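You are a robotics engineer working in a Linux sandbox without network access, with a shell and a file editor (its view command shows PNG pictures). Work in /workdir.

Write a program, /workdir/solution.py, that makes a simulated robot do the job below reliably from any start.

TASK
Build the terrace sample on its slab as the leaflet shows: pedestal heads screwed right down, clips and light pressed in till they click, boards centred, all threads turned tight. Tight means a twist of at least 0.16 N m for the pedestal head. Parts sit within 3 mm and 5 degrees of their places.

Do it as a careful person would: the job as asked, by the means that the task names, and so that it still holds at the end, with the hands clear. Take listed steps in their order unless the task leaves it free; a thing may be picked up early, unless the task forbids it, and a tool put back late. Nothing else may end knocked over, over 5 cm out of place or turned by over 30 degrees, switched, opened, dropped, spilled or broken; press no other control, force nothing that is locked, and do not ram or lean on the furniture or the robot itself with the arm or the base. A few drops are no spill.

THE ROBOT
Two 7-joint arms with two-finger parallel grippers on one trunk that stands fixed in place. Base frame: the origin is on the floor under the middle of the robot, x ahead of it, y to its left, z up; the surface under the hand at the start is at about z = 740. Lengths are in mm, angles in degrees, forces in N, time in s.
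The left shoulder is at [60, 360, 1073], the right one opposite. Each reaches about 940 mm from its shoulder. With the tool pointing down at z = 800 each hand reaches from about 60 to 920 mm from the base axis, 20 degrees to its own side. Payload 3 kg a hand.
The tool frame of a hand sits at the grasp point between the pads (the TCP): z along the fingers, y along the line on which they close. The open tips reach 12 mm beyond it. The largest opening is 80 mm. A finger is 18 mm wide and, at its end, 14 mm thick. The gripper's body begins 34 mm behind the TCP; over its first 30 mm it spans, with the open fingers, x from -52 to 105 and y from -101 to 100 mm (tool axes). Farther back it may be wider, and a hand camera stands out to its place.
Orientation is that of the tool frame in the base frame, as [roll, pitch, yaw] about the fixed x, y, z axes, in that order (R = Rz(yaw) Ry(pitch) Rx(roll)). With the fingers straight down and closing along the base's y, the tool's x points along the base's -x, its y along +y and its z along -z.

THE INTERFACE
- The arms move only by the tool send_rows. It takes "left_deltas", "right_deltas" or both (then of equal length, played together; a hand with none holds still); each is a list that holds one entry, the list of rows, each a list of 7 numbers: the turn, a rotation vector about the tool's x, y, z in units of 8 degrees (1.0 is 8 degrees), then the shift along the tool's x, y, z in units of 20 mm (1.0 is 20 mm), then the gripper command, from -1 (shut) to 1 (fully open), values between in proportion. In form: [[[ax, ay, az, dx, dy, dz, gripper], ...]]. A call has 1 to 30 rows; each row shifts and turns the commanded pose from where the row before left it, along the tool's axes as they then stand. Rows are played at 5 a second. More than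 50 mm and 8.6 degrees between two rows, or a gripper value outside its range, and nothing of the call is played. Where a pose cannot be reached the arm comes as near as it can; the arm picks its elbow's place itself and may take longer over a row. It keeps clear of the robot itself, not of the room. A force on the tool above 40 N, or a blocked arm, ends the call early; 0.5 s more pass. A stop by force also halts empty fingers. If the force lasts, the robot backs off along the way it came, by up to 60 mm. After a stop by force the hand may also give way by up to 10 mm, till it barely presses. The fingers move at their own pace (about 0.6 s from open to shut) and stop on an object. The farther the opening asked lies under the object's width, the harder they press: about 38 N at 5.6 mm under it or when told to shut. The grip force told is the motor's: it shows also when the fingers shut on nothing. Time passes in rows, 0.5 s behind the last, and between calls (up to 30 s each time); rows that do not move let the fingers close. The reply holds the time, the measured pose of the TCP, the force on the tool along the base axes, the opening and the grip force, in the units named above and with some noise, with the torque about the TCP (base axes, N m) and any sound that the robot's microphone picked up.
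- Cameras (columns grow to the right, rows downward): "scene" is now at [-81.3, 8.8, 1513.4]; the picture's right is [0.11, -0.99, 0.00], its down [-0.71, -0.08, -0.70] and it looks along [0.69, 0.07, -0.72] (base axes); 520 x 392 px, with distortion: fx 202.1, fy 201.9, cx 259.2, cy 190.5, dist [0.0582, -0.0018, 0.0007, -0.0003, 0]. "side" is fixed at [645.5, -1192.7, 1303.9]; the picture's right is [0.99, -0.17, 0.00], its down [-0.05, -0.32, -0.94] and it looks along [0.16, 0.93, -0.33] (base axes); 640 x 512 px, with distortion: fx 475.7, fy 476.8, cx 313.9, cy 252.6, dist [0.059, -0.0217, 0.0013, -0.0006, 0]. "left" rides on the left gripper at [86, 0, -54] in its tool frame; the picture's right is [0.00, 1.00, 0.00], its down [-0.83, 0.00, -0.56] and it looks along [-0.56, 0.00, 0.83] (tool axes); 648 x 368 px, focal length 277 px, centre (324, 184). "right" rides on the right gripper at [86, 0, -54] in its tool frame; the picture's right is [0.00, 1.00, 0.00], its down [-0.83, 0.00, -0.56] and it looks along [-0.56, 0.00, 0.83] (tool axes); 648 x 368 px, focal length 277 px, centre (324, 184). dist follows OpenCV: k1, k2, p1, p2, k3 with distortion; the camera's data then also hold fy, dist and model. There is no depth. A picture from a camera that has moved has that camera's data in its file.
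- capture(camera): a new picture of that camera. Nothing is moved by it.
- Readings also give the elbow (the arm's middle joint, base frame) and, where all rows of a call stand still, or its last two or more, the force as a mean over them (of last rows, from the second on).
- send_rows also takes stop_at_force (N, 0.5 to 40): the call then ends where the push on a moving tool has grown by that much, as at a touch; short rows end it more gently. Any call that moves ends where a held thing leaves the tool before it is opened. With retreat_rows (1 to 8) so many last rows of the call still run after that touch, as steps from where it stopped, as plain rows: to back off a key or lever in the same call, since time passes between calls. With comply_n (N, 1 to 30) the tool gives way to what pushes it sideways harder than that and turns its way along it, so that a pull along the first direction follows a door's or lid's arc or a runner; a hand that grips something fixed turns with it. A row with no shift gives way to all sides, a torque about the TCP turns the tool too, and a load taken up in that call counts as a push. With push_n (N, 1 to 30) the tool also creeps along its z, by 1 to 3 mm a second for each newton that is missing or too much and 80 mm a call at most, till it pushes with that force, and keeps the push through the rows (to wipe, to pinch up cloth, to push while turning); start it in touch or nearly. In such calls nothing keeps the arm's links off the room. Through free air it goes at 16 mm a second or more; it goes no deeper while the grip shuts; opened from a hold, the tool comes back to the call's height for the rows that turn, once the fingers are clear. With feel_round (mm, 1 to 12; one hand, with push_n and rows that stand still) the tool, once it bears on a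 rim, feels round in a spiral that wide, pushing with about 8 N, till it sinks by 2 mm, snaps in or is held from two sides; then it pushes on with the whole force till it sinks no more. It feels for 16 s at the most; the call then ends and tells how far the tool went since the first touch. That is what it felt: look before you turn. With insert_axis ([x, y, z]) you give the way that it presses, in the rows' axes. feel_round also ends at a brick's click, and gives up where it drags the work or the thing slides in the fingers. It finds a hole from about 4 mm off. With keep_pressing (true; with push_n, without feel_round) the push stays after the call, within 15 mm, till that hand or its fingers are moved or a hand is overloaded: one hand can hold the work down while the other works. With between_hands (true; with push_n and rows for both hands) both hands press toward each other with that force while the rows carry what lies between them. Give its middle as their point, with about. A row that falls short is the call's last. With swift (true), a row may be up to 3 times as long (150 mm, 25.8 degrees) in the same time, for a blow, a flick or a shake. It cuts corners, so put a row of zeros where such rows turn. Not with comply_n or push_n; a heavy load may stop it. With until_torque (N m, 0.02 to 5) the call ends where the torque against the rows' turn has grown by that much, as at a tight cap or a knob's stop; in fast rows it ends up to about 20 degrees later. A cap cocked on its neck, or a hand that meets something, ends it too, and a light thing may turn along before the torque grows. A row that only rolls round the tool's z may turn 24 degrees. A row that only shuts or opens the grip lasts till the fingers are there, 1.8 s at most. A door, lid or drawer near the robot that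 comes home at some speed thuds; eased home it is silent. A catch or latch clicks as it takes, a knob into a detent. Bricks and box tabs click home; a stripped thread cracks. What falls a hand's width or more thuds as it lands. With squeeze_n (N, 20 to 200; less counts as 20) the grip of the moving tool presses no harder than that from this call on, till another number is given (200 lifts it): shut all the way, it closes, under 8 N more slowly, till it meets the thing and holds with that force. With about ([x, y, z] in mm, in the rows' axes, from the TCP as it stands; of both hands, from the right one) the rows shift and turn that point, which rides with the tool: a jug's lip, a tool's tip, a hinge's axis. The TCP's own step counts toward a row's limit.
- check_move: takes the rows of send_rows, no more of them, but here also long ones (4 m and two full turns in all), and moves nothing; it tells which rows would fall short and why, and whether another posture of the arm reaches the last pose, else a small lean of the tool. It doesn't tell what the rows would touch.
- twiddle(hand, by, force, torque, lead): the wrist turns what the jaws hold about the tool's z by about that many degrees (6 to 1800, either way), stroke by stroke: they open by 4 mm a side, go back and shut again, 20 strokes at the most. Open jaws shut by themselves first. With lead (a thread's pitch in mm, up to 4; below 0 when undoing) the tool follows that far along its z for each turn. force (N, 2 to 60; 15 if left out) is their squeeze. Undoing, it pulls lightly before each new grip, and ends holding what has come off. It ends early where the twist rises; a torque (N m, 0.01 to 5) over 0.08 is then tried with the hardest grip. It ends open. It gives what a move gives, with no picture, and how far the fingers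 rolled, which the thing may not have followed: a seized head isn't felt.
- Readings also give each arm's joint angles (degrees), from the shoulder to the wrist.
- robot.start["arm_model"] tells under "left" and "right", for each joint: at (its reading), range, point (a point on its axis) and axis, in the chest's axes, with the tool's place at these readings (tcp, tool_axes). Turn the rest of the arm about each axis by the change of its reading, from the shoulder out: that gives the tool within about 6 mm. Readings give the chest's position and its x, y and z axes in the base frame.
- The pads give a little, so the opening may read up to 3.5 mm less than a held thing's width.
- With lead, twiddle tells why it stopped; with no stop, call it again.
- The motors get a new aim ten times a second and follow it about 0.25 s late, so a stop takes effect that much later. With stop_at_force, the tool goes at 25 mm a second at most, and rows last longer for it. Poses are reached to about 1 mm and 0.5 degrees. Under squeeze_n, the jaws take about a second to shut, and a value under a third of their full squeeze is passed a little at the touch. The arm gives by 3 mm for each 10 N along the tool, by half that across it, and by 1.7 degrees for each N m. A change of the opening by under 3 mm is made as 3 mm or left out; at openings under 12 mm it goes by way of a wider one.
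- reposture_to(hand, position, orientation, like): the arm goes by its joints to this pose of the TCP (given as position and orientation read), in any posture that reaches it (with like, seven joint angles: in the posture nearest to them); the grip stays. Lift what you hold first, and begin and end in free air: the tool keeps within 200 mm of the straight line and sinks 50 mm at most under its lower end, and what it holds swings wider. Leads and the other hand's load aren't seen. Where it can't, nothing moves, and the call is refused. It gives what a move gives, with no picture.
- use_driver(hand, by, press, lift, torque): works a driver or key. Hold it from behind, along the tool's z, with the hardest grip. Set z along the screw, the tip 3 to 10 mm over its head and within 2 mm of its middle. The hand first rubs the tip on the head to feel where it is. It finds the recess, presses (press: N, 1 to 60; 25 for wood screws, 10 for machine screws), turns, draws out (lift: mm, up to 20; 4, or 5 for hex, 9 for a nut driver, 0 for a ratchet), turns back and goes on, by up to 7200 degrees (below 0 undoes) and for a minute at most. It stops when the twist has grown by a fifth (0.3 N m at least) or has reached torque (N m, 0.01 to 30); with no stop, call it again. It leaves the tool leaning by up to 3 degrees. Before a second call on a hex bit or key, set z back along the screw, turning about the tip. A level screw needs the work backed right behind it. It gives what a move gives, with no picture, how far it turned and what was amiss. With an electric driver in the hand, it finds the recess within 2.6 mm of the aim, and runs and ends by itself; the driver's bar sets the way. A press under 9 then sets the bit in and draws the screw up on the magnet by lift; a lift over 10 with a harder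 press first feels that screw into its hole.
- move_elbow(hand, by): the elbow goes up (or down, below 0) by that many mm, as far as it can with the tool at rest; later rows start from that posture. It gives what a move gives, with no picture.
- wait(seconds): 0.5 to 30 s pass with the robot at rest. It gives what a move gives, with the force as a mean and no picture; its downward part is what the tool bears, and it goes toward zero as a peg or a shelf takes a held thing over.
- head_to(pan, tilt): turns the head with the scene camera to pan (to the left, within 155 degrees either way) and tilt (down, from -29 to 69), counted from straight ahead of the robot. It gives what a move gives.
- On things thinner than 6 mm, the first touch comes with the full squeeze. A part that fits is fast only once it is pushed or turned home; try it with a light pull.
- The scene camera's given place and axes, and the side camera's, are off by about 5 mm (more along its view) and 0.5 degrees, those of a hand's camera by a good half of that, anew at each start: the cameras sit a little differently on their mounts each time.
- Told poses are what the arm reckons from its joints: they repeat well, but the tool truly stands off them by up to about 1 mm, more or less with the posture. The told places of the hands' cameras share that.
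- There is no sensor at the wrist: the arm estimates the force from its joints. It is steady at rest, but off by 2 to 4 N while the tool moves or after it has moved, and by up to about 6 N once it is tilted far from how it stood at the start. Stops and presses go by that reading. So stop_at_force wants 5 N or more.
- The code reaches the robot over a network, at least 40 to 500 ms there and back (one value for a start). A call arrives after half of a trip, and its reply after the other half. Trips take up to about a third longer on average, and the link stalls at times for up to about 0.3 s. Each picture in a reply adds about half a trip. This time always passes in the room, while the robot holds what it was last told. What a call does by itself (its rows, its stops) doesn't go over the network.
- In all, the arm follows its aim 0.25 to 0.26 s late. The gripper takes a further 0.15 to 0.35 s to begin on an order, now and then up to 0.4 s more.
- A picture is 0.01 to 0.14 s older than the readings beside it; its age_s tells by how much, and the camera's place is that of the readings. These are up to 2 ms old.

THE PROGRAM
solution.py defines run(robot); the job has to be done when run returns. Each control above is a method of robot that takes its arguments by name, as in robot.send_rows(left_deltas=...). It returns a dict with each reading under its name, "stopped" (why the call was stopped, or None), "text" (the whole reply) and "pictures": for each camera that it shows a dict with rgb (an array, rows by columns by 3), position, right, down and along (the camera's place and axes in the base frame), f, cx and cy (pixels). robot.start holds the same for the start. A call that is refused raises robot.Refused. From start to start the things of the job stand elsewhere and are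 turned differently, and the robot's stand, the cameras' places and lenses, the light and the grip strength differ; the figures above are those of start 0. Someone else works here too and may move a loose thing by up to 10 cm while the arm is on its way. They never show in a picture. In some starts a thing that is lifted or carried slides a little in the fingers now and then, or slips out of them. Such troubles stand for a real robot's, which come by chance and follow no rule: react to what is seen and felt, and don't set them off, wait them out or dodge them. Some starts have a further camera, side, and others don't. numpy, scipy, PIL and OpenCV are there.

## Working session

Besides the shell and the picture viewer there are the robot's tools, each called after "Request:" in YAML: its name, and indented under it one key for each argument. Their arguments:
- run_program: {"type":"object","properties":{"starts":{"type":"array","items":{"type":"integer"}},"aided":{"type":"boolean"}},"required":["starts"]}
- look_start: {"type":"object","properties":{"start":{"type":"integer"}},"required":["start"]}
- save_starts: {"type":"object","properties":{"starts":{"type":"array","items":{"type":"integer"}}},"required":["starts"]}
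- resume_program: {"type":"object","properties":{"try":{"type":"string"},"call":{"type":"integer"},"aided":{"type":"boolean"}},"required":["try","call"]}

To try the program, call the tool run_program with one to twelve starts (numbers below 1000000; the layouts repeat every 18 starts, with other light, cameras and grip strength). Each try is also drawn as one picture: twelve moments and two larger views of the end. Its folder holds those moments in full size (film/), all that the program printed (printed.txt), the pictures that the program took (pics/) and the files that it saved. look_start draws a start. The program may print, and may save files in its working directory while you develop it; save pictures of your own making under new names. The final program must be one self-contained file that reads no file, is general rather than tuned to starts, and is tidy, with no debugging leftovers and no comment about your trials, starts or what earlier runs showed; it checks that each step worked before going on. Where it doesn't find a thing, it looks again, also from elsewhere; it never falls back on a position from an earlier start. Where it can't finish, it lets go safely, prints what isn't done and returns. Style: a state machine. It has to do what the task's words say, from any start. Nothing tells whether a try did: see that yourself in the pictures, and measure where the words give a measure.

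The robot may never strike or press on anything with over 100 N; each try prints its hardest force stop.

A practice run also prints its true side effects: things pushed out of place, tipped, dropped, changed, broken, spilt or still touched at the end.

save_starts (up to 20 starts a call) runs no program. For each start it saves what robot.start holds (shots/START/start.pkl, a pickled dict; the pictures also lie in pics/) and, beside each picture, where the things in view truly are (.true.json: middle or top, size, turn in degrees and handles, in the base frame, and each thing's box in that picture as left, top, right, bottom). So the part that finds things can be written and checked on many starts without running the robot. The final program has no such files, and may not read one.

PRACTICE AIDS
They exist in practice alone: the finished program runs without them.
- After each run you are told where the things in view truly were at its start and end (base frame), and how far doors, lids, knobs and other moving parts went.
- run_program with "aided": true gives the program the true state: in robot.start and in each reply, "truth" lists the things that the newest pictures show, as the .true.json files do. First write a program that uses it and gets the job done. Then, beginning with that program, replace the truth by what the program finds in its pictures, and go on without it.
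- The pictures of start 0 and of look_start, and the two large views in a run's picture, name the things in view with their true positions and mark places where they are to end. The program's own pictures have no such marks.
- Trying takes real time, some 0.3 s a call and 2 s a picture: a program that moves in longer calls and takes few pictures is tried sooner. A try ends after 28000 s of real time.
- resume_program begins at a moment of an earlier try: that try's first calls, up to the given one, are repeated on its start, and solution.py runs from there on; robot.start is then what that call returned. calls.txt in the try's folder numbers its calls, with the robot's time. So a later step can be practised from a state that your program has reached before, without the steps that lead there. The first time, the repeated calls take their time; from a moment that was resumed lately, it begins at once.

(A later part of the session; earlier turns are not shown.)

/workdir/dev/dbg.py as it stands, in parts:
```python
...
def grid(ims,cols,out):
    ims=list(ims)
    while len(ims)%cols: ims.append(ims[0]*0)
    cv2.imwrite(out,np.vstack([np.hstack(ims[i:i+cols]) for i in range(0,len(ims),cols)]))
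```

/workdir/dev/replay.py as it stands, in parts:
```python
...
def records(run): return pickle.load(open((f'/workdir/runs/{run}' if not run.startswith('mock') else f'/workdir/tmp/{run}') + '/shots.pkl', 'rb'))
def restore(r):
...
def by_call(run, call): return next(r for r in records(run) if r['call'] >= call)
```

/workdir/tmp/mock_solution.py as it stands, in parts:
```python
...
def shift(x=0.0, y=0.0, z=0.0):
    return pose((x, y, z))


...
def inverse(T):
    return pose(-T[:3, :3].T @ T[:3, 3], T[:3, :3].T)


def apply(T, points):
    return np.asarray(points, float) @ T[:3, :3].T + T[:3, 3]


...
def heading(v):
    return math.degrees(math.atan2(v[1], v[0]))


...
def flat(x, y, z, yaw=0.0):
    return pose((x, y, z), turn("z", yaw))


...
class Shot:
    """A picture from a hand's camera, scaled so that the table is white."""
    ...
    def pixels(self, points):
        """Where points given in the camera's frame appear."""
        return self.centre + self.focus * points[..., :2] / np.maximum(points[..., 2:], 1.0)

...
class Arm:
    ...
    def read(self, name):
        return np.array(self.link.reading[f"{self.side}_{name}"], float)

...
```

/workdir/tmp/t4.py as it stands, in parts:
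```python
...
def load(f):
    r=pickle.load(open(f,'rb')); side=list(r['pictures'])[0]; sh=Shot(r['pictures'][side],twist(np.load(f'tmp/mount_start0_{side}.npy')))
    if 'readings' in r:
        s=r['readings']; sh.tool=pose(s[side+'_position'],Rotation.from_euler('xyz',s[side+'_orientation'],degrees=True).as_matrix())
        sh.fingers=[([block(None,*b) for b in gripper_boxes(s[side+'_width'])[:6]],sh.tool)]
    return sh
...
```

```bash
cd /workdir && cat dev/build.py dev/w_log.py dev/replay.py dev/show.py dev/dbg.py; cat dev/mock.py; ls runs tmp shots | head -120
```

```text
import sys, glob, pickle, zlib, base64
# build.py final | dev [STOP expression] | resume RUN CALL STATE [STOP expression]
src = ''.join(open(f).read() for f in sorted(glob.glob('/workdir/dev/p[0-9]_*.py')))
mode = sys.argv[1]; out = '/workdir/solution.py'
if mode != 'final':
    resume = None; rest = sys.argv[2:]
    if mode == 'resume':
        saves = pickle.load(open(f'/workdir/runs/{rest[0]}/saves.pkl', 'rb')); key = int(rest[1]), rest[2]
        resume = base64.b64encode(zlib.compress(pickle.dumps((*key, saves[key])))).decode(); rest = rest[3:]
    src += open('/workdir/dev/w_log.py').read() + f'\nRESUME = {resume!r}\nSTOP = lambda job, state: {rest[0] if rest else False}\n'
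    if mode == 'mock': out = '/workdir/tmp/mock_solution.py'
open(out, 'w').write(src); print(out, len(src.splitlines()), 'lines')


# ================= dev wrapper =================
import sys, io, pickle, time, traceback, base64, zlib, os
np.set_printoptions(precision=1, suppress=True, linewidth=220)
KINDS = {k.name: k for k in (SLAB, BORE, *LOOSE_KINDS)}
TRUE_NAME = {'slab': 'pedestal slab', 'head': 'pedestal head', 'pad': 'joist pad', 'joist': 'aluminium joist', 'clip': 'board clip',
             'board': 'reeded teak', 'drilled board': 'drilled teak', 'light': 'light', 'holder': 'holder'}
DEV = dict(calls=0, truth=[], shots=0, state=None, job=None, rec=[])


class Spy:
    def __init__(self, robot):
        self._r = robot; self.start = robot.start; self.Refused = robot.Refused

    def send_rows(self, **k):
        DEV['calls'] += 1
        r = self._r.send_rows(**k)
        extra = [l[:110] for l in r['text'].split('\n') if not l.startswith(('left_', 'right_', 'chest', 'head p', 'clock', 'left joints', 'right joints', 'stops so far'))]
        for side in ('left', 'right'):
            if side + '_deltas' in k:
                LOG2.write(f"  {DEV['calls']} {DEV['state']} t{r['clock']} {side[0]} n{len(k[side+'_deltas'][0])} {r[side+'_position']} {r[side+'_orientation']} F{r[side+'_force']} Tz{r[side+'_wrist_torque'][2]} w{r[side+'_width']} {extra or ''}\n")
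        if extra and not all('asked' in e or 'snap' in e for e in extra): print('    !', DEV['calls'], extra)
        return r

    def capture(self, camera):
        DEV['calls'] += 1
        r = self._r.capture(camera=camera)
        DEV['truth'] = r.get('truth', [])
        job = DEV['job']; pic = dict(r['pictures'][camera]); pic['rgb'] = cv2.imencode('.png', pic['rgb'])[1].tobytes()
        arm = job.arms[camera == 'right']
        DEV['rec'].append(dict(call=DEV['calls'], state=DEV['state'], side=camera, pic=pic, truth=DEV['truth'], mount=arm.mount, width=arm.width, tool=arm.pose,
                               seat=job.seats.index(job.seat) if job.seat else None, table=job.world.table,
                               part=job.world.parts.index(job.plan.part) if job.plan and job.plan.part in job.world.parts else None,
                               parts=[(p.kind.name, p.pose, 'arm' if isinstance(p.bearer, Arm) else 'slab' if p.bearer else None) for p in job.world.parts]))
        return r


def versus(part):
    c = [t for t in DEV['truth'] if TRUE_NAME[part.kind.name] in t['name'] and ('holder' in t['name']) == (part.kind is HOLDER)]
    if not c: return f'{part.kind.name} {part.at} (no truth)'
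    s = part.skin; mid = (s.max(0) + s.min(0)) / 2
    t = min(c, key=lambda t: norm(t['centre'] - mid))
    yaw = f" dyaw {wrap(heading(part.pose[:, 0]) - t['yaw'], 90):.1f}" if part.kind.period else ''
    return f"{part.kind.name} {part.at} err {mid - t['centre']}{yaw} tilt {tilt(part.pose):.1f}/{t['tilt']}"


class Saver(pickle.Pickler):
    def persistent_id(self, o):
        if isinstance(o, Kind): return ('kind', o.name)
        if isinstance(o, Link): return ('link', '')
        if isinstance(o, Shot): return ('none', '')
        if isinstance(o, State): return ('state', o.name)
        if isinstance(o, type) and o.__name__ in ('Arm', 'World', 'Part', 'Seat', 'Plan', 'Hold'): return ('class', o.__name__)


def save_job(job):
    f = io.BytesIO(); Saver(f).dump({k: v for k, v in job.__dict__.items()}); return f.getvalue()


def load_job(job, data):
    class Loader(pickle.Unpickler):
        def persistent_load(self, pid):
            return {'kind': lambda n: KINDS[n], 'link': lambda n: job.link, 'none': lambda n: None, 'state': lambda n: State[n], 'class': lambda n: globals()[n]}[pid[0]](pid[1])
    job.__dict__.update(Loader(io.BytesIO(data)).load())


_fit = fit
def fit(shots, part, others, slack, *a, **k):
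    r = _fit(shots, part, others, slack, *a, **k)
    d = inverse(part.pose) @ r.pose
    LOG2.write(f"      fit {part.kind.name} at {part.at} moved {d[:3, 3]} {rotation_vector(d[:3, :3])} {r.count}/{r.expected}={r.share:.2f} L{r.lengthwise:.2f}\n")
    return r


def run(robot):
    global LOG2
    out = sys.stdout; sys.stdout = open('log.txt', 'w', buffering=1); LOG2 = open('log2.txt', 'w', buffering=1)
    saves = {}
    try:
        state = State.FIND_SLAB
        if RESUME:
            DEV['calls'], name, data = pickle.loads(zlib.decompress(base64.b64decode(RESUME)))
            job = Job.__new__(Job); job.link = Link(Spy(robot)); load_job(job, data); state = State[name]
        else:
            job = Job(Spy(robot))
        DEV['job'] = job
        while state is not State.DONE:
            DEV['state'] = state.name; c0 = time.process_time()
            saves[DEV['calls'], state.name] = save_job(job)
            if STOP(job, state): break
            LOG2.write(f'{state.name}\n'); n = DEV['calls']; shots = len(DEV['rec'])
            new = job.step(state)
            line = f"[{n}] t{job.link.reading['clock']:.0f} {state.name}>{new.name} cpu{time.process_time() - c0:.1f}"
            p = job.plan
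            if state is State.CHOOSE and p: line += f" seat{job.seats.index(job.seat)} {p.arm.side} {p.part.kind.name} {p.part.at} {p.hold} turn {p.turn} cost {p.cost:.0f} {'RELAY' if p.resting_place is not None else ''}"
            elif len(DEV['rec']) > shots:
                if p and state not in (State.SEARCH, State.DRAG): line += ' ' + versus(p.part)
                if p and p.arm.load: line += f' inhand {p.part.local[:3, 3]} {rotation_vector((p.part.local @ pose(axes=DOWN))[:3, :3])}'
                if job.world.slab and state is not State.SIGHT: line += ' | ' + versus(job.world.slab)
            if state in (State.LOWER, State.PRESS) and p and p.arm.load: line += f" off {p.part.at - job.goal[:3, 3]} F{p.arm.read('force')}"
            if state is State.GRASP: line += f' w{p.arm.width}'
            if state is State.CALIBRATE: line += ''.join(f' {a.side} {a.mount[:3, 3]} {np.round(rotation_vector(a.mount[:3, :3]) * 10)}' for a in job.arms)
            if state in (State.SURVEY, State.SEARCH): line += ' ' + ' '.join(f'{q.kind.name}{np.int32(q.at)}' for q in job.world.parts if q.bearer is None)
            if state not in (State.RELEASE,): print(line)
            state = new
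    except Exception:
        traceback.print_exc(file=sys.stdout)
    finally:
        sys.stdout.close(); sys.stdout = out; LOG2.close()
        pickle.dump(DEV['rec'], open('shots.pkl', 'wb')); pickle.dump(saves, open('saves.pkl', 'wb'))
        lines = open('log.txt').read().splitlines()
        print(len(lines), 'log lines; last:', lines[-1][:150]); print('\n'.join(l[:120] for l in lines if l[:1].isupper())[:600])
"""helpers to replay recorded shots: exec this file"""
import glob, pickle, sys, time
exec(''.join(open(f).read() for f in sorted(glob.glob('/workdir/dev/p[1-5]_*.py'))) + open('/workdir/dev/dbg.py').read())
np.set_printoptions(precision=1, suppress=True, linewidth=200)
KINDS = {k.name: k for k in (SLAB, BORE, *LOOSE_KINDS)}
class Hand:
    pass
def records(run): return pickle.load(open((f'/workdir/runs/{run}' if not run.startswith('mock') else f'/workdir/tmp/{run}') + '/shots.pkl', 'rb'))
def restore(r):
    pic = dict(r['pic']); pic['rgb'] = cv2.imdecode(np.frombuffer(pic['rgb'], np.uint8), 1)
    sh = Shot(pic, r['mount']); sh.raw = pic['rgb']; sh.fingers = [([block(None, *b) for b in gripper_boxes(r['width'])[:8]], r['tool'])]
    w = World(); w.table = r['table']; arm = Arm.__new__(Arm); arm.__class__ = type('A', (Arm,), dict(pose=r['tool']))
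    for name, P, b in r['parts']:
        p = Part(KINDS[name], P); w.parts.append(p)
        if name == 'slab': w.slab = p
        if b: p.pass_to(arm if b == 'arm' else w.slab)
    return sh, w, (w.parts[r['part']] if r['part'] is not None else None)
def by_call(run, call): return next(r for r in records(run) if r['call'] >= call)
# show.py RUN scale cols call... : recorded shots with the world as known before the shot drawn in
exec(open('/workdir/dev/replay.py').read())
R = records(sys.argv[1]); ims = []
for c in sys.argv[4:]:
    raw = c.endswith('r'); r = next(r for r in R if r['call'] >= int(c.rstrip('r'))); sh, w, p = restore(r)
    im = draw_fit(sh, [] if raw else w.parts, scale=float(sys.argv[2])); cv2.putText(im, f"{r['call']} {r['state']} {r['side']}", (4, 16), 0, .55, (0, 255, 255), 2); ims.append(im)
grid(ims, int(sys.argv[3]), '/workdir/tmp/v.png')
def draw_fit(shot, parts, others=(), scale=2, raw=None):
    """dev: outline samples green (on an edge) / red (edge off) / blue (no edge)"""
    im = cv2.resize(np.uint8(np.clip(shot.rgb*170,0,255))[:,:,::-1], None, fx=scale, fy=scale, interpolation=cv2.INTER_CUBIC)
    for part in parts:
        rest=[(o.kind.solids,o.pose) for o in [*others,*parts] if o is not part]
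        for colour,points,pixels,normals in visible_outlines(shot,shot.camera,[(part.kind.solids,part.pose)],rest):
            off,seen=find_edges(shot,colour,pixels,normals,2)
            for p,o,s in zip(pixels,off,seen):
                cv2.circle(im,tuple(np.round((p+.5)*scale-.5).astype(int).tolist()),1,(255,120,0) if not s else (0,255,0) if abs(o)<.9 else (0,0,255),-1)
    return im[::-1,::-1].copy()
def grid(ims,cols,out):
    ims=list(ims)
    while len(ims)%cols: ims.append(ims[0]*0)
    cv2.imwrite(out,np.vstack([np.hstack(ims[i:i+cols]) for i in range(0,len(ims),cols)]))
"""Crude kinematic stand-in for the robot, to shake out logic errors: mock.py LAYOUT"""
import sys, os, pickle, json, glob
import numpy as np
sys.path.insert(0, '/workdir/tmp'); os.chdir('/workdir')
from plan import truth
import mock_solution as S
from mock_solution import *
RGB = dict(dark=(35,35,35), strip=(30,30,30), hole=(20,20,20), lens=(235,235,225), red=(150,35,25), blue=(30,70,160), yellow=(200,165,40), green=(50,110,105), wood=(140,95,65), tan=(190,160,110))
PLAIN = dict(slab=(125,125,120), joist=(150,150,155), light=(100,100,100))
class Mock:
    class Refused(Exception): pass
    def __init__(s, k):
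        s.start = pickle.load(open(f'shots/{k}/start.pkl', 'rb')); s.r = dict(s.start); s.t = 0; s.w = World(); s.rng = np.random.default_rng(k)
        K = {'pedestal slab': SLAB, 'pedestal head': HEAD, 'joist pad': PAD, 'reeded teak board': BOARD, 'drilled teak board': DRILLED, 'aluminium joist': JOIST}
        T = truth(k); clips = sorted((np.array(t['centre']) for t in T if t['name'] == 'board clip'), key=lambda c: -c[1])
        for t in T:
            if t['name'] in K:
                kind = K[t['name']]; s.w.parts.append(Part(kind, flat(*t['centre'][:2], 740, t['yaw'] + (90 if kind in (SLAB, JOIST) else 0))))
        s.w.slab = next(p for p in s.w.parts if p.kind is SLAB)
        yaw = heading(clips[1] - clips[0]); H = flat(*clips[0][:2], 740, yaw) @ shift(72, 21)
        s.w.parts.append(Part(HOLDER, H))
        s.holes = [H @ shift(x, y, 12) for x in (-72, -24, 24) for y in (-21, 21)]
        s.w.parts += [Part(CLIP, h) for h in s.holes] + [Part(LIGHT, H @ shift(70, 0, 12))]
        class L: reading = s.r
        s.arms = {side: Arm(L, side) for side in ('left', 'right')}; s.held = dict(left=None, right=None); s.seats = leaflet_steps(); s.tz = 0; s.f = 0
        s.start['pictures'] = {side: s.capture(side)['pictures'][side] for side in s.arms}
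    def floor(s, p):
        for q in s.seats:
            if q.kind is p.kind and (q.on is None or q.on.part):
                P = (q.on.part if q.on else s.w.slab).pose @ q.local; d = (inverse(P) @ p.pose)[:3, 3]
                if p.kind in (BOARD, DRILLED): d[0] = 0
                if norm(d[:2]) < 2.7: q.part = p; return P[2, 3] + (getattr(p, 'left', 11.5) if p.kind is HEAD else 2 * (p.kind.clicks and not getattr(p, 'home', 0))), q
        pts = s.w.obstacles(p, *[h for h in s.held.values() if h]); pts = pts[p.covers(pts, 3 if p.kind.clicks else -1)]
        return pts[:, 2].max(initial=740), None
    def send_rows(s, stop_at_force=None, until_torque=None, squeeze_n=None, **deltas):
        text, stopped = [], None
        n = len(next(iter(deltas.values()))[0]); assert 0 < n <= 30
        for i in range(n):
            s.t += 0.2
            for key, rows in deltas.items():
                side = key.split('_')[0]; a = s.arms[side]; row = np.array(rows[0][i]); p = s.held[side]; old = a.pose
                assert norm(row[3:6]) * 20 <= 50 and (norm(row[:3]) * 8 <= 8.6 or (norm(row[:2]) < 1e-4 and abs(row[2]) <= 3)), row
                a.aim = a.aim @ twist([*row[3:6] * 20, *row[:3] * 8]); new = a.aim; want = 40 * (row[6] + 1); width = want; s.f = 0
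                if a.spare_reach(new) < -8: text.append(f'{side} hand out of reach {a.spare_reach(new):.0f}'); new = a.aim = old
                if p and want > p.grip:
                    if p.kind is not SLAB:
                        z, q = s.floor(p)
                        if p.at[2] - z > 2: print('   mock: fell', p.kind.name, round(p.at[2] - z, 1))
                        p.pose = flat(*p.at[:2], z, heading(p.pose[:, 0])); p.pass_to(s.w.slab if q else None)
                    p = s.held[side] = None
                if not p and want < a.width - 1:
                    for q in s.w.parts:
                        for at, g in ([((-88, y, 30), 41.8) for y in (80, -80)] if q.kind is SLAB else [((0, 0, q.kind.size[2] / 2), q.kind.width)]):
                            x, y, z = apply(inverse(new) @ q.pose, at)
                            if g > want and abs(x) < 9 and abs(y) < (a.width - g) / 2 + 2 and -6 < z < 18:
                                p = s.held[side] = q; q.grip = g
                                if q.kind is not SLAB: q.pose = pose(-y * new[:3, 1] * (1, 1, 0)) @ q.pose
                                q.rel = getattr(q, 'rel', {}); q.rel[side] = inverse(new) @ q.pose
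                if p:
                    width = p.grip
                    if p.kind is HEAD and p.bearer:
                        p.left = getattr(p, 'left', 11.5) - row[2] * 8 / 90; s.tz = 0
                        if p.left <= 0:
                            p.left = 0; s.tz = 0.7
                            if until_torque: stopped = 'torque asked'
                        p.pose = flat(*p.at[:2], s.floor(p)[0])
                    else:
                        p.pose = new @ p.rel[side]
                        if p.kind is not SLAB:
                            z, q = s.floor(p); depth = z - p.at[2]
                            if depth > 0.3:
                                s.f = 2 * depth
                                if s.f > 15 and q and p.kind.clicks and not getattr(p, 'home', 0): p.home = 1; text.append('heard: snap'); depth -= 2
                                new = shift(z=depth) @ new; p.pose = new @ p.rel[side]
                                if stop_at_force and depth > 1.5: stopped = 'force asked'; a.aim = new
                                elif s.f > 40: stopped = f'load collision {p.kind.name} {p.at}'; a.aim = new
                else: s.tz = 0
                for q in s.w.parts:
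                    if q not in s.held.values() and not (q.bearer and s.w.slab in s.held.values()) and norm(q.at - new[:3, 3]) < 330:
                        pts = apply(inverse(new), q.skin)[:, None]; B = gripper_boxes(width); deep = np.minimum(pts - B[..., 0], B[..., 1] - pts).min(2).max()
                        if deep > 0.5:
                            way = (new - old)[:3, 3]
                            if stop_at_force and way[2] < 0: stopped = 'force asked'; a.aim = new; print('   mock: touched', q.kind.name, new[:3, 3])
                            elif q.kind.period and abs(way[2]) < 0.1 and norm(way) < 6: q.pose = pose(way * (0.55 if q.kind is JOIST else 1)) @ q.pose
                            elif abs(way[2]) > 10: print('   mock: COLLISION', q.kind.name, new[:3, 3], round(deep, 1))
                s.r.update({f'{side}_position': np.round(new[:3, 3], 1).tolist(), f'{side}_orientation': np.round(Rotation.from_matrix(new[:3, :3]).as_euler('xyz', degrees=True), 1).tolist(),
                            f'{side}_width': width, f'{side}_force': [0, 0, s.f], f'{side}_wrist_torque': [0, 0, s.tz]})
            if stopped: break
        s.t += 0.8 + (1 if squeeze_n else 0)
        return dict(s.r, clock=round(s.t, 1), stopped=stopped, text='\n'.join(text + [stopped] * bool(stopped)) or 'clock')
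    def capture(s, camera):
        a = s.arms[camera]; C = a.pose @ a.camera_seat; im = np.full((368 * 2, 648 * 2, 3), 190, np.uint8)
        pieces = [(apply(p.pose, d.points), RGB[d.colour] if d.colour else PLAIN[p.kind.name]) for p in s.w.parts for d in p.kind.solids]
        pieces += [(apply(a.pose, block(None, *b).points), (200, 200, 200)) for b in gripper_boxes(a.width)[:8]]
        for pts, c in sorted(pieces, key=lambda q: q[0][:, 2].max()):
            q = apply(inverse(C), pts); q = q[q[:, 2] > 20]
            if len(q) > 3: cv2.fillConvexPoly(im, cv2.convexHull(np.int32(16 * (2 * ((324, 184) + 277.1 * q[:, :2] / q[:, 2:]) - 0.5))), c, shift=4)
        im = cv2.resize(im, (648, 368), interpolation=cv2.INTER_AREA)
        T = [dict(name=TRUE_NAME[p.kind.name], centre=(p.skin.max(0) + p.skin.min(0)) / 2, yaw=heading(p.pose[:, 0]), tilt=round(tilt(p.pose))) for p in s.w.parts]
        return dict(truth=T, pictures={camera: dict(rgb=im, position=C[:3, 3], right=C[:3, 0], down=C[:3, 1], along=C[:3, 2], f=277.1, cx=324., cy=184.)})
for k in map(int, sys.argv[1:]):
    os.chdir('/workdir'); m = Mock(k); os.makedirs(f'tmp/mock{k}', exist_ok=True); os.chdir(f'tmp/mock{k}'); DEV.update(calls=0, rec=[]); print('layout', k); S.run(m)
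runs:
002_start0
003_start0
004_start0
005_start0
005_start6
006_start0
007_start0
008_start0
008_start4
008_start6
009_start0
009_start4
009_start6
010_start1
010_start13
010_start4

shots:
0
1
10
11
12
13
14
15
16
17
2
3
4
5
6
7
8
9

tmp:
a.txt
b.txt
cal.py
cal_left.png
cal_right.png
col.py
geo2.py
layouts.png
leaf.py
m.py
m_left.png
m_right.png
m_scene.png
mock0
mock12
mock13
mock14
mock4
mock5
mock6
mock8
mock_solution.py
mount_start0_left.npy
mount_start0_right.npy
mount_start6_left.npy
mount_start6_right.npy
plan.py
t1.py
t2.py
t3.py
t4.py
t5.py
t6.py
t7.py
t8.py
v.png
v1.png
v2.png
v3.png
```

```bash
cd /workdir && cat tmp/t8.py; cat tmp/plan.py | head -20; python3 -c "
import sys; sys.path.insert(0,'tmp')
exec(open('dev/replay.py').read())
for run in ['010_start1','010_start4','010_start13']:
    R=records(run); print(run,[(r['call'],r['state'],r['side']) for r in R][:14])
    names=set()
    for r in R: names|={t['name'] for t in r['truth']}
    print(names)
print(R[7]['truth'][0])
"; ls runs/010_start13 runs/010_start13/film
```

```text
exec(open('/workdir/dev/replay.py').read())
ims=[]
def crop(sh,p,r=32,s=5):
    u,v=sh.pixels(apply(inverse(sh.camera),p)).astype(int); im=cv2.copyMakeBorder(sh.raw[:,:,::-1],200,200,200,200,0)
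    return cv2.resize(im[v+200-r:v+200+r,u+200-r:u+200+r][::-1,::-1],(320,320),interpolation=cv2.INTER_CUBIC)
for k in(1,4,13):
    r=by_call(f'010_start{k}',15); sh,w,_=restore(r)
    t=next(t for t in r['truth'] if 'light' in t['name'] and 'holder' not in t['name']); ims.append(crop(sh,t['centre']))
for f in('003_start0/light_a','008_start0/light','008_start0/light2','009_start0/light_hover','009_start0/light_done'):
    r=pickle.load(open(f'runs/{f}.pkl','rb')); pic=list(r['pictures'].values())[0]; sh=Shot(pic); sh.raw=pic['rgb']
    t=next(t for t in r['truth'] if 'light' in t['name'] and 'holder' not in t['name']); ims.append(crop(sh,t['centre'],60))
grid(ims,4,'tmp/v.png')
import json,glob,numpy as np,cv2,pickle
def truth(k):
    d={}
    for f in glob.glob(f'shots/{k}/pics/*.true.json'):
        j=json.load(open(f)); j=j['things'] if isinstance(j,dict) else j
        for t in j: d[(t['name'],tuple(np.round(t['centre'])))]=t
    return list(d.values())
if __name__=='__main__':
  ims=[]
  S=.5
  def P(x,y): return (int((560-y)*S),int((1060-x)*S))
  for k in range(18):
    im=np.full((int(600*S),int(1080*S),3),255,np.uint8)
    for sy in(360,-360):
        cv2.circle(im,P(60,sy),int(805*S),(200,200,255),1); cv2.circle(im,P(60,sy),int(890*S),(255,220,200),1)
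    for t in truth(k):
        c=t['centre'];s=t['size'];a=np.radians(t['yaw']);R=np.array([[np.cos(a),-np.sin(a)],[np.sin(a),np.cos(a)]])
        if any(n in t['name'] for n in('head','pad','clip')): cv2.circle(im,P(*c[:2]),int(s[0]/2*S),(0,0,200) if 'pad' in t['name'] else (0,0,0),1)
        else:
            q=[P(*(c[:2]+R@np.array([i*s[0]/2,j*s[1]/2]))) for i,j in((1,1),(1,-1),(-1,-1),(-1,1))]
010_start1 [(3, 'CALIBRATE', 'left'), (5, 'CALIBRATE', 'left'), (7, 'CALIBRATE', 'left'), (10, 'CALIBRATE', 'right'), (12, 'CALIBRATE', 'right'), (14, 'CALIBRATE', 'right'), (16, 'SURVEY', 'right'), (19, 'SURVEY', 'left'), (31, 'DRAW_SLAB', 'right'), (34, 'SIGHT', 'left'), (42, 'CARRY', 'left'), (99, 'SIGHT', 'left'), (105, 'CARRY', 'left'), (109, 'SIGHT', 'right')]
{'reeded teak board', 'joist pad', 'aluminium joist', 'board clip', 'pedestal head', 'pedestal slab', 'drilled teak board'}
010_start4 [(3, 'CALIBRATE', 'left'), (5, 'CALIBRATE', 'left'), (7, 'CALIBRATE', 'left'), (10, 'CALIBRATE', 'right'), (12, 'CALIBRATE', 'right'), (14, 'CALIBRATE', 'right'), (16, 'SURVEY', 'right'), (19, 'SURVEY', 'left'), (31, 'DRAW_SLAB', 'right'), (34, 'SIGHT', 'left'), (41, 'CARRY', 'left'), (94, 'SIGHT', 'left'), (100, 'CARRY', 'left'), (104, 'SIGHT', 'right')]
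{'reeded teak board', 'joist pad', 'aluminium joist', 'board clip', 'pedestal head', 'pedestal slab', 'drilled teak board'}
010_start13 [(3, 'CALIBRATE', 'left'), (5, 'CALIBRATE', 'left'), (7, 'CALIBRATE', 'left'), (10, 'CALIBRATE', 'right'), (12, 'CALIBRATE', 'right'), (14, 'CALIBRATE', 'right'), (16, 'SURVEY', 'right'), (19, 'SURVEY', 'left'), (31, 'DRAW_SLAB', 'right'), (34, 'SIGHT', 'left'), (41, 'CARRY', 'left'), (79, 'CHECK', 'left')]
{'reeded teak board', 'joist pad', 'aluminium joist', 'board clip', 'pedestal head', 'pedestal slab', 'drilled teak board'}
{'name': 'pedestal slab', 'centre': [734.0, 69.0, 766.0], 'size': [270.0, 270.0, 53.0], 'yaw': -84.0, 'tilt': 0, 'foot_top_z': [740.0, 793.0]}
runs/010_start13:
calls.txt
film
film.png
log.txt
log2.txt
pics
printed.txt
saves.pkl
shots.pkl
solution.py

runs/010_start13/film:
00_0s.png
01_11s.png
02_26s.png
03_43s.png
04_60s.png
05_73s.png
06_95s.png
07_109s.png
08_122s.png
09_140s.png
10_159s.png
11_172s.png
```

View /workdir/start0/pics/000_scene.png

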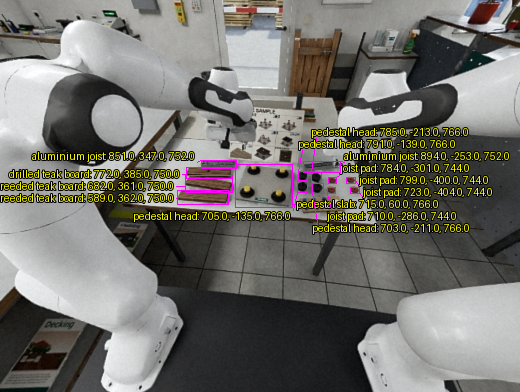

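```bash
cd /workdir && cat > tmp/t8.py <<'E'
exec(open('/workdir/dev/replay.py').read())
ims=[]
def crop(sh,p,r=32,s=5):
    u,v=sh.pixels(apply(inverse(sh.camera),p)).astype(int); im=cv2.copyMakeBorder(sh.raw[:,:,::-1],200,200,200,200,0)
    return cv2.resize(im[v+200-r:v+200+r,u+200-r:u+200+r][::-1,::-1],(320,320),interpolation=cv2.INTER_CUBIC)
def light_at(T):
    clips = sorted((np.array(t['centre']) for t in T if t['name'] == 'board clip'), key=lambda c: -c[1])
    yaw = heading(clips[1] - clips[0]); H = flat(*clips[0][:2], 740, yaw) @ shift(72, 21)
    return (H@shift(70,0,17))[:3,3]
for k in(1,4,13):
    r=by_call(f'010_start{k}',15); sh,w,_=restore(r)
    ims.append(crop(sh,light_at(r['truth'])))
import os
for f in sorted(glob.glob('runs/00*/light*.pkl')):
    r=pickle.load(open(f,'rb')); pic=list(r['pictures'].values())[0]; sh=Shot(pic); sh.raw=pic['rgb']
    print(f)
    ims.append(cv2.resize(pic['rgb'][::-1,::-1,::-1][24:344,164:484],(320,320)))
grid(ims[:12],4,'tmp/v.png')
E
python3 tmp/t8.py
```

```text
runs/003_start0/light_a.pkl
runs/003_start0/light_b.pkl
runs/008_start0/light.pkl
runs/008_start0/light2.pkl
runs/009_start0/light_done.pkl
runs/009_start0/light_hover.pkl
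runs/009_start0/light_in.pkl
```

View /workdir/tmp/v.png

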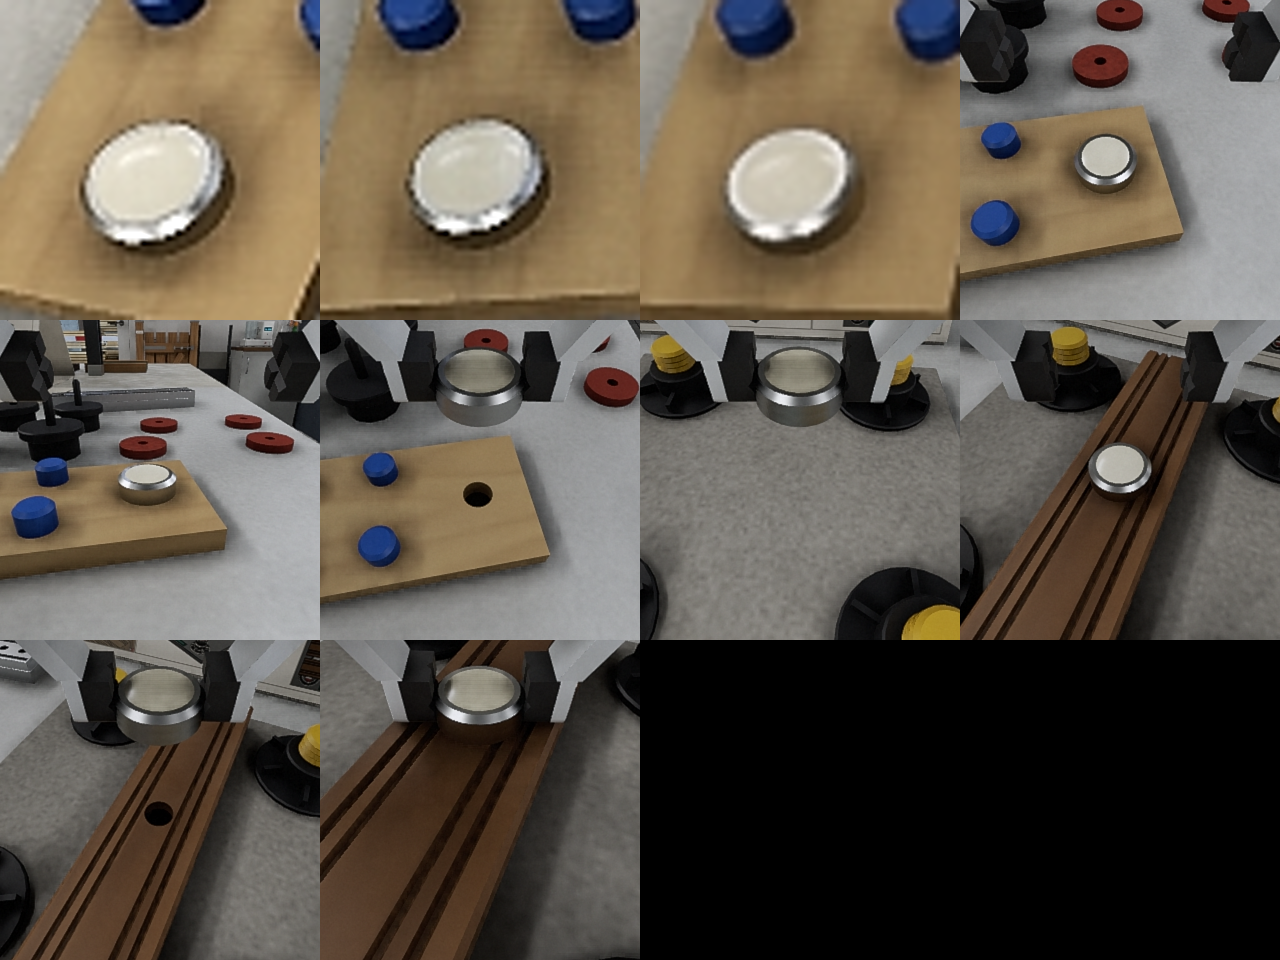

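```bash
cd /workdir && grep -v "fit " runs/010_start13/log2.txt | sed -n '28,90p' | cut -c1-220; echo; grep -v "fit " runs/010_start1/log2.txt | grep -n SCREW | sed -n '14,52p' | cut -c1-220
```

```text
  28 DRAW_SLAB t74.1 l n3 [568.9, 138.1, 841.8] [180.0, 0.1, 95.9] F[2.9, -1.1, -2.8] Tz-0.03 w57.8 
  28 DRAW_SLAB t74.1 r n3 [585.6, -21.0, 843.2] [179.9, -0.3, -84.2] F[-0.9, 0.6, -0.5] Tz-0.11 w57.8 
  29 DRAW_SLAB t77.1 l n11 [449.5, 479.5, 999.8] [180.0, 0.2, -179.8] F[0.4, -1.8, -0.1] Tz0.0 w57.8 
  30 DRAW_SLAB t79.8 r n10 [616.3, 33.2, 928.4] [179.9, 0.0, -144.8] F[-1.8, -0.4, 1.4] Tz-0.1 w57.8 
CHOOSE
SIGHT
  32 SIGHT t84.8 r n13 [448.9, -480.3, 1001.3] [179.9, 0.0, -179.7] F[-0.9, 1.0, 1.0] Tz0.0 w57.8 
  33 SIGHT t89.2 l n18 [705.7, -136.5, 837.1] [-179.9, 12.1, 135.0] F[1.3, -1.1, -1.5] Tz0.1 w61.7 
GRASP
  35 GRASP t91.0 l n2 [708.2, -135.9, 813.4] [-179.9, 12.1, 135.0] F[1.2, -2.6, -1.2] Tz0.07 w61.7 
  36 GRASP t92.2 l n2 [707.9, -134.5, 815.1] [-179.9, 12.1, 135.0] F[0.7, -0.1, -1.0] Tz0.01 w61.7 
  37 GRASP t95.2 l n11 [715.3, -141.7, 765.7] [-179.9, 12.1, 135.0] F[1.2, -3.4, -1.4] Tz0.16 w61.7 
  38 GRASP t97.1 l n1 [715.3, -141.9, 765.6] [179.8, 11.8, 135.0] F[1.4, -1.9, -0.6] Tz0.05 w49.6 
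  39 GRASP t98.4 l n3 [714.9, -141.9, 790.3] [179.8, 11.8, 135.0] F[1.1, -1.7, -0.5] Tz0.05 w49.6 
CARRY
  40 CARRY t101.6 l n12 [745.4, 155.2, 874.9] [179.7, 11.6, 139.7] F[0.3, -2.5, -0.7] Tz0.02 w49.6 
LOWER
  42 LOWER t103.2 l n1 [743.8, 156.0, 851.1] [179.7, 12.4, 139.7] F[0.7, -2.6, -0.3] Tz0.12 w49.6 
  43 LOWER t104.7 l n3 [743.6, 156.2, 826.0] [179.7, 12.4, 139.7] F[-0.3, -1.9, -1.1] Tz0.02 w49.6 
  44 LOWER t105.8 l n2 [744.9, 156.5, 824.5] [-179.9, 12.7, 139.8] F[1.9, -1.8, -0.3] Tz0.0 w49.6 
  45 LOWER t107.0 l n2 [743.6, 156.4, 823.3] [-179.9, 12.7, 139.8] F[0.7, -1.5, -0.6] Tz0.05 w49.6 
  46 LOWER t108.9 l n10 [743.9, 156.5, 814.4] [180.0, 12.6, 139.9] F[1.1, -1.9, 0.3] Tz0.03 w49.6 ['stopped in row 6 (left hand): the force on the tool changed by as much as was asked; the commanded pose now li']
RELEASE
  47 RELEASE t110.2 l n1 [744.0, 155.6, 814.4] [180.0, 12.6, 139.9] F[0.1, -1.3, -1.4] Tz0.04 w61.6 
SCREW
  48 SCREW t111.4 l n2 [746.6, 154.0, 813.1] [-179.7, -0.2, 140.0] F[1.5, -2.1, 0.6] Tz0.01 w61.6 
  49 SCREW t113.1 l n5 [747.1, 153.3, 812.9] [180.0, -0.2, -116.2] F[1.4, -2.1, -1.6] Tz0.07 w61.6 
  50 SCREW t114.3 l n2 [746.4, 154.3, 811.3] [179.9, -0.1, -117.1] F[1.6, -2.0, -0.2] Tz0.05 w61.6 
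  51 SCREW t115.5 l n2 [746.5, 154.4, 812.4] [179.9, -0.1, -116.6] F[1.0, -1.6, 1.3] Tz0.13 w61.6 
  52 SCREW t117.3 l n1 [745.5, 154.8, 812.3] [179.9, 0.0, -116.6] F[-0.1, 0.5, -0.4] Tz0.08 w51.0 
  53 SCREW t120.5 l n12 [745.9, 154.9, 809.8] [-180.0, -0.3, -6.8] F[0.4, 1.9, -2.1] Tz0.14 w51.0 
  54 SCREW t121.8 l n1 [746.0, 153.5, 811.0] [-180.0, -0.3, -6.9] F[1.7, -2.3, -0.3] Tz0.01 w62.0 
  55 SCREW t125.2 l n12 [746.3, 154.4, 810.6] [180.0, -0.1, -116.3] F[1.1, -0.8, -0.9] Tz0.03 w62.0 
  56 SCREW t126.3 l n2 [746.2, 154.2, 809.2] [179.9, -0.1, -117.1] F[0.4, -1.1, -1.1] Tz-0.03 w62.0 
  57 SCREW t128.1 l n1 [745.8, 154.3, 809.3] [179.9, 0.1, -117.0] F[-2.5, 0.5, 0.6] Tz-0.01 w50.3 
  58 SCREW t131.3 l n12 [746.3, 154.7, 806.7] [180.0, -0.3, -7.3] F[-1.0, 0.9, -0.2] Tz0.0 w50.3 
  59 SCREW t132.6 l n1 [746.4, 153.8, 806.7] [-180.0, -0.3, -7.2] F[1.3, -2.5, -1.2] Tz-0.01 w62.3 
  60 SCREW t135.8 l n12 [746.6, 154.6, 807.3] [180.0, 0.3, -116.4] F[0.9, -0.5, -0.5] Tz0.01 w62.3 
  61 SCREW t137.0 l n2 [746.5, 153.1, 806.3] [-179.8, -0.2, -117.5] F[1.6, -2.1, -1.4] Tz-0.04 w62.3 
  62 SCREW t138.1 l n2 [746.4, 154.0, 806.2] [-180.0, 0.3, -116.4] F[0.7, -1.5, -1.1] Tz0.04 w62.3 
  63 SCREW t140.4 l n1 [745.5, 154.5, 806.4] [179.9, 0.3, -116.5] F[1.2, -2.6, -1.3] Tz-0.09 w50.3 
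  64 SCREW t144.3 l n12 [746.2, 154.8, 803.6] [-179.9, -0.1, -6.7] F[1.0, -0.8, -2.7] Tz0.03 w50.3 
  65 SCREW t146.5 l n1 [746.2, 154.2, 804.4] [-179.9, -0.1, -6.7] F[0.0, -1.8, -0.9] Tz-0.01 w62.2 
  66 SCREW t149.8 l n12 [746.0, 154.4, 804.3] [179.9, 0.0, -116.3] F[2.5, -1.2, -0.2] Tz0.06 w62.2 
  67 SCREW t151.5 l n1 [745.7, 154.6, 804.1] [179.9, 0.0, -116.4] F[2.0, -1.4, -0.6] Tz0.04 w51.0 
  68 SCREW t154.7 l n12 [746.2, 154.8, 801.5] [-179.9, 0.0, -6.6] F[-0.6, 0.3, -2.5] Tz0.01 w51.0 
  69 SCREW t155.8 l n1 [746.0, 154.3, 801.7] [-179.9, 0.0, -6.5] F[1.2, -0.9, -1.4] Tz0.0 w62.0 
  70 SCREW t159.0 l n12 [746.5, 154.4, 801.9] [179.9, -0.1, -116.0] F[0.2, -1.3, -2.6] Tz0.02 w62.0 
  71 SCREW t160.2 l n2 [745.5, 154.6, 800.9] [179.8, 0.2, -117.4] F[0.9, -2.4, -1.5] Tz0.06 w62.0 
  72 SCREW t161.3 l n2 [746.6, 153.3, 801.9] [-179.8, 0.0, -116.6] F[0.1, -2.5, -1.2] Tz-0.11 w62.0 
  73 SCREW t163.1 l n1 [745.7, 154.1, 801.6] [-180.0, 0.1, -116.5] F[-5.5, 2.0, 0.8] Tz-0.09 w50.1 
  74 SCREW t165.1 l n12 [745.7, 155.0, 800.9] [180.0, 0.0, 168.2] F[1.7, -0.5, -0.6] Tz-0.04 w50.3 ['stopped in row 5 (left hand): the torque grew by the amount asked; the commanded pose is now the measured one']
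  75 SCREW t167.0 l n6 [745.7, 155.0, 800.8] [180.0, 0.0, 164.3] F[1.2, -1.7, -0.5] Tz0.72 w50.3 
  76 SCREW t168.4 l n1 [745.8, 155.1, 800.8] [180.0, 0.0, 162.8] F[1.1, -1.2, -0.4] Tz-0.07 w62.2 
  77 SCREW t170.0 l n4 [745.7, 155.5, 854.9] [-180.0, 0.1, 163.3] F[1.1, -2.5, -0.8] Tz0.0 w62.2 
CHECK
  78 CHECK t171.7 l n5 [745.1, 154.3, 877.5] [180.0, 0.1, 163.8] F[0.7, -2.4, -1.3] Tz-0.04 w62.2 

65:  60 SCREW t138.2 l n12 [776.4, 140.2, 806.8] [-179.8, -0.3, -116.7] F[0.3, -0.4, -0.9] Tz0.0 w61.8 
66:  61 SCREW t139.4 l n2 [776.2, 139.0, 807.4] [179.5, -0.1, -117.1] F[1.2, 1.1, 0.1] Tz0.01 w61.8 
67:  62 SCREW t140.6 l n2 [774.9, 139.2, 807.2] [-179.8, 0.3, -117.4] F[2.0, 1.8, 2.0] Tz-0.09 w61.8 
68:  63 SCREW t142.2 l n1 [774.9, 139.3, 806.9] [-179.8, 0.3, -117.4] F[1.9, 1.7, 1.9] Tz-0.08 w51.0 
69:  64 SCREW t145.4 l n12 [776.9, 140.3, 804.4] [-179.8, -0.4, -7.6] F[3.8, 0.5, 1.0] Tz-0.01 w51.0 
70:  65 SCREW t146.6 l n1 [775.7, 139.3, 804.8] [-179.8, -0.4, -7.6] F[1.5, 0.1, 2.1] Tz0.02 w61.8 
71:  66 SCREW t149.8 l n12 [775.8, 139.7, 805.1] [-179.9, 0.1, -117.1] F[0.3, 1.4, 0.1] Tz-0.09 w61.8 
72:  67 SCREW t151.0 l n2 [775.7, 138.8, 803.7] [-179.8, 0.0, -117.5] F[1.0, 0.9, 0.6] Tz-0.02 w61.8 
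73:  68 SCREW t152.2 l n2 [775.4, 139.8, 805.1] [-179.8, 0.0, -117.0] F[1.6, 1.2, 0.0] Tz0.04 w61.8 
74:  69 SCREW t154.2 l n1 [775.3, 140.2, 805.0] [179.7, -0.1, -117.0] F[-3.2, 1.2, 0.4] Tz0.01 w50.2 
75:  70 SCREW t157.4 l n12 [775.8, 140.2, 802.0] [180.0, 0.0, -7.4] F[0.2, 3.9, 0.3] Tz-0.11 w50.2 
76:  71 SCREW t158.6 l n1 [775.9, 139.8, 802.4] [180.0, 0.0, -7.0] F[1.7, 0.8, -0.6] Tz-0.15 w62.3 
77:  72 SCREW t161.8 l n12 [776.3, 139.3, 802.1] [179.9, -0.2, -116.7] F[1.0, 0.1, 0.9] Tz-0.11 w62.3 
78:  73 SCREW t163.8 l n1 [775.2, 139.9, 802.4] [179.7, -0.2, -117.1] F[-4.5, 1.2, 2.6] Tz-0.01 w50.2 
79:  74 SCREW t165.7 l n12 [776.2, 139.8, 801.4] [-179.9, -0.2, 156.7] F[5.8, -1.0, -0.8] Tz-0.11 w51.0 ['stopped in row 6 (left hand): the torque grew by the amount asked; the commanded pose is now the measured one']
80:  75 SCREW t167.7 l n6 [776.2, 139.8, 801.4] [-180.0, -0.1, 151.3] F[5.4, -1.7, -0.1] Tz0.16 w51.0 
81:  76 SCREW t169.4 l n1 [776.3, 139.7, 801.4] [-180.0, -0.1, 151.3] F[1.1, 0.3, -0.1] Tz-0.06 w61.8 
82:  77 SCREW t171.2 l n5 [775.7, 140.5, 801.2] [179.7, 0.1, -116.4] F[1.1, 1.7, 0.3] Tz-0.13 w61.8 
83:  78 SCREW t172.4 l n2 [775.3, 139.3, 802.3] [179.9, -0.4, -117.7] F[1.3, 1.1, 0.0] Tz-0.17 w61.8 
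84:  79 SCREW t173.6 l n2 [775.9, 139.2, 802.2] [-179.9, 0.3, -117.2] F[0.8, 1.1, 0.3] Tz-0.06 w61.8 
85:  80 SCREW t175.8 l n1 [775.6, 139.4, 802.2] [-179.9, 0.3, -117.2] F[0.6, 1.3, 0.8] Tz-0.04 w51.0 
86:  81 SCREW t177.0 l n12 [775.6, 139.5, 802.3] [179.9, 0.3, -133.8] F[-0.1, 3.3, -0.1] Tz-0.11 w50.5 ['stopped in row 3 (left hand): the torque grew by the amount asked; the commanded pose is now the measured one']
87:  82 SCREW t179.0 l n6 [775.6, 139.5, 802.3] [179.9, 0.3, -139.1] F[-0.5, 0.8, -0.2] Tz0.16 w50.5 
88:  83 SCREW t180.2 l n1 [775.6, 139.5, 802.3] [179.9, 0.3, -139.5] F[-0.5, 0.4, -0.4] Tz-0.06 w62.3 
89:  84 SCREW t181.4 l n2 [775.8, 139.4, 802.2] [179.9, 0.3, -116.7] F[0.1, 0.5, 0.7] Tz0.0 w62.3 
90:  85 SCREW t182.6 l n2 [775.9, 139.5, 802.5] [-179.8, -0.2, -117.4] F[0.9, 0.0, 0.2] Tz0.04 w62.3 
91:  86 SCREW t184.4 l n1 [775.8, 139.7, 802.5] [-179.8, -0.2, -117.4] F[0.8, -0.2, 0.8] Tz0.02 w51.0 
92:  87 SCREW t185.6 l n12 [775.8, 139.4, 802.6] [-180.0, -0.3, -129.1] F[0.2, 2.4, 0.9] Tz-0.03 w49.9 ['stopped in row 2 (left hand): the torque grew by the amount asked; the commanded pose is now the measured one']
93:  88 SCREW t187.6 l n6 [775.8, 139.5, 802.5] [-180.0, -0.3, -134.2] F[2.1, 0.5, 0.2] Tz0.25 w49.9 
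94:  89 SCREW t188.8 l n1 [775.8, 139.5, 802.5] [180.0, -0.3, -134.7] F[1.6, 0.1, -0.4] Tz-0.07 w61.8 
95:  90 SCREW t189.8 l n1 [776.3, 140.4, 802.5] [180.0, -0.4, -116.6] F[0.7, -0.1, 1.3] Tz-0.12 w61.8 
96:  91 SCREW t191.0 l n2 [775.7, 138.7, 802.5] [179.8, 0.1, -117.4] F[1.0, 1.0, 1.4] Tz0.02 w61.8 
97:  92 SCREW t192.2 l n2 [775.9, 139.9, 802.2] [-179.8, 0.3, -116.9] F[1.2, 1.3, 1.2] Tz-0.07 w61.8 
98:  93 SCREW t194.2 l n1 [775.8, 138.8, 802.3] [-179.7, 0.0, -117.0] F[0.6, 0.1, 1.2] Tz-0.02 w51.0 
99:  94 SCREW t195.4 l n12 [775.5, 138.6, 802.5] [180.0, 0.0, -128.7] F[0.8, 1.4, 0.7] Tz-0.09 w49.9 ['stopped in row 2 (left hand): the torque grew by the amount asked; the commanded pose is now the measured one']
100:  95 SCREW t197.4 l n6 [775.4, 138.7, 802.4] [-180.0, -0.1, -133.9] F[0.9, 0.5, 1.0] Tz0.2 w49.9 
101:  96 SCREW t198.6 l n1 [775.5, 138.8, 802.4] [-180.0, 0.0, -134.4] F[1.1, 1.3, 2.2] Tz-0.05 w61.8 
```

```bash
cd /workdir && grep -rhoE "stopped in row [0-9]+ \([a-z ]+\): [^'\"\\]*" runs/*/printed.txt runs/*/calls.txt runs/*/log*.txt 2>/dev/null | sed -E 's/row [0-9]+ \([a-z ]+\)//' | sort | uniq -c | sort -rn | head; python3 - <<'E'
import pickle,glob
seen=set()
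for f in glob.glob('/workdir/runs/*/*.pkl'):
    try: r=pickle.load(open(f,'rb'))
    except Exception: continue
    if isinstance(r,dict) and r.get('stopped') and r['stopped'][:60] not in seen:
        seen.add(r['stopped'][:60]); print(r['stopped'])
E
cat runs/010_start13/printed.txt | head -30; head -5 runs/010_start13/calls.txt
```

```text
     12 stopped in : the force on the tool changed by as much as was asked; the commanded pose now lies on the row
     10 stopped in : the torque grew by the amount asked; the commanded pose is now the measured one
      6 stopped in : the force on the tool passed its limit at 44 N (the readings are from after the 
      6 stopped in : the force on the tool passed its limit at 43 N (the readings are from after the 
      4 stopped in : the held thing left the tool; the commanded pose is now the measured one
      4 stopped in : the force on the tool passed its limit at 42 N (the readings are from after the 
      3 stopped in : the force on the tool passed its limit at 44 N (the readings are from after the stop); the commanded pose is now the measured one
      3 stopped in : the force on the tool passed its limit at 43 N (the readings are from after the stop); the commanded pose is now the measured one
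      3 stopped in : the force on the tool passed its limit at 43 N (the readi
      3 stopped in : the force on the tool changed by as much as was asked; the commanded pose now li
11 log lines; last: [77] t172 CHECK>CHOOSE cpu0.2 head [745.9 154.6 776.9] err [-0.1 -0.4  0.4] tilt 0.0/0 | slab [665.2  67.3 738.9] err [ 0.2 -0.7 -0.6] dyaw -0.0 tilt 

1 5.9 s send_rows
2 8.3 s send_rows
3 8.5 s capture
4 11.5 s send_rows
5 11.7 s capture
```

```bash
cd /workdir && grep -rh "now lies on the row" runs/00*/ --include=*.txt | head -3 | cut -c1-600
```

```text
STOP right stopped in row 10 (right hand): the force on the tool changed by as much as was asked; the commanded pose now lies on the row's line, as far along as the tool got
touch t 18.6 [690.4  39.7 767.3] [179.9, -0.2, -179.8] F [-0.7 -0.5 -1.4] T [0.29, -0.18, 0.15] w 0.0 24.4 {'stopped': "stopped in row 10 (right hand): the force on the tool changed by as much as was asked; the commanded pose now lies on the row's line, as far along as the tool got", 'stopped in row 10 (right hand)': "the force on the tool changed by as much as was asked; the commanded pose now lies on the row's line, as far along as the tool got"}
stopped in row 10 (right hand): the force on the tool changed by as much as was asked; the commanded pose now lies on the row's line, as far along as the tool got
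```

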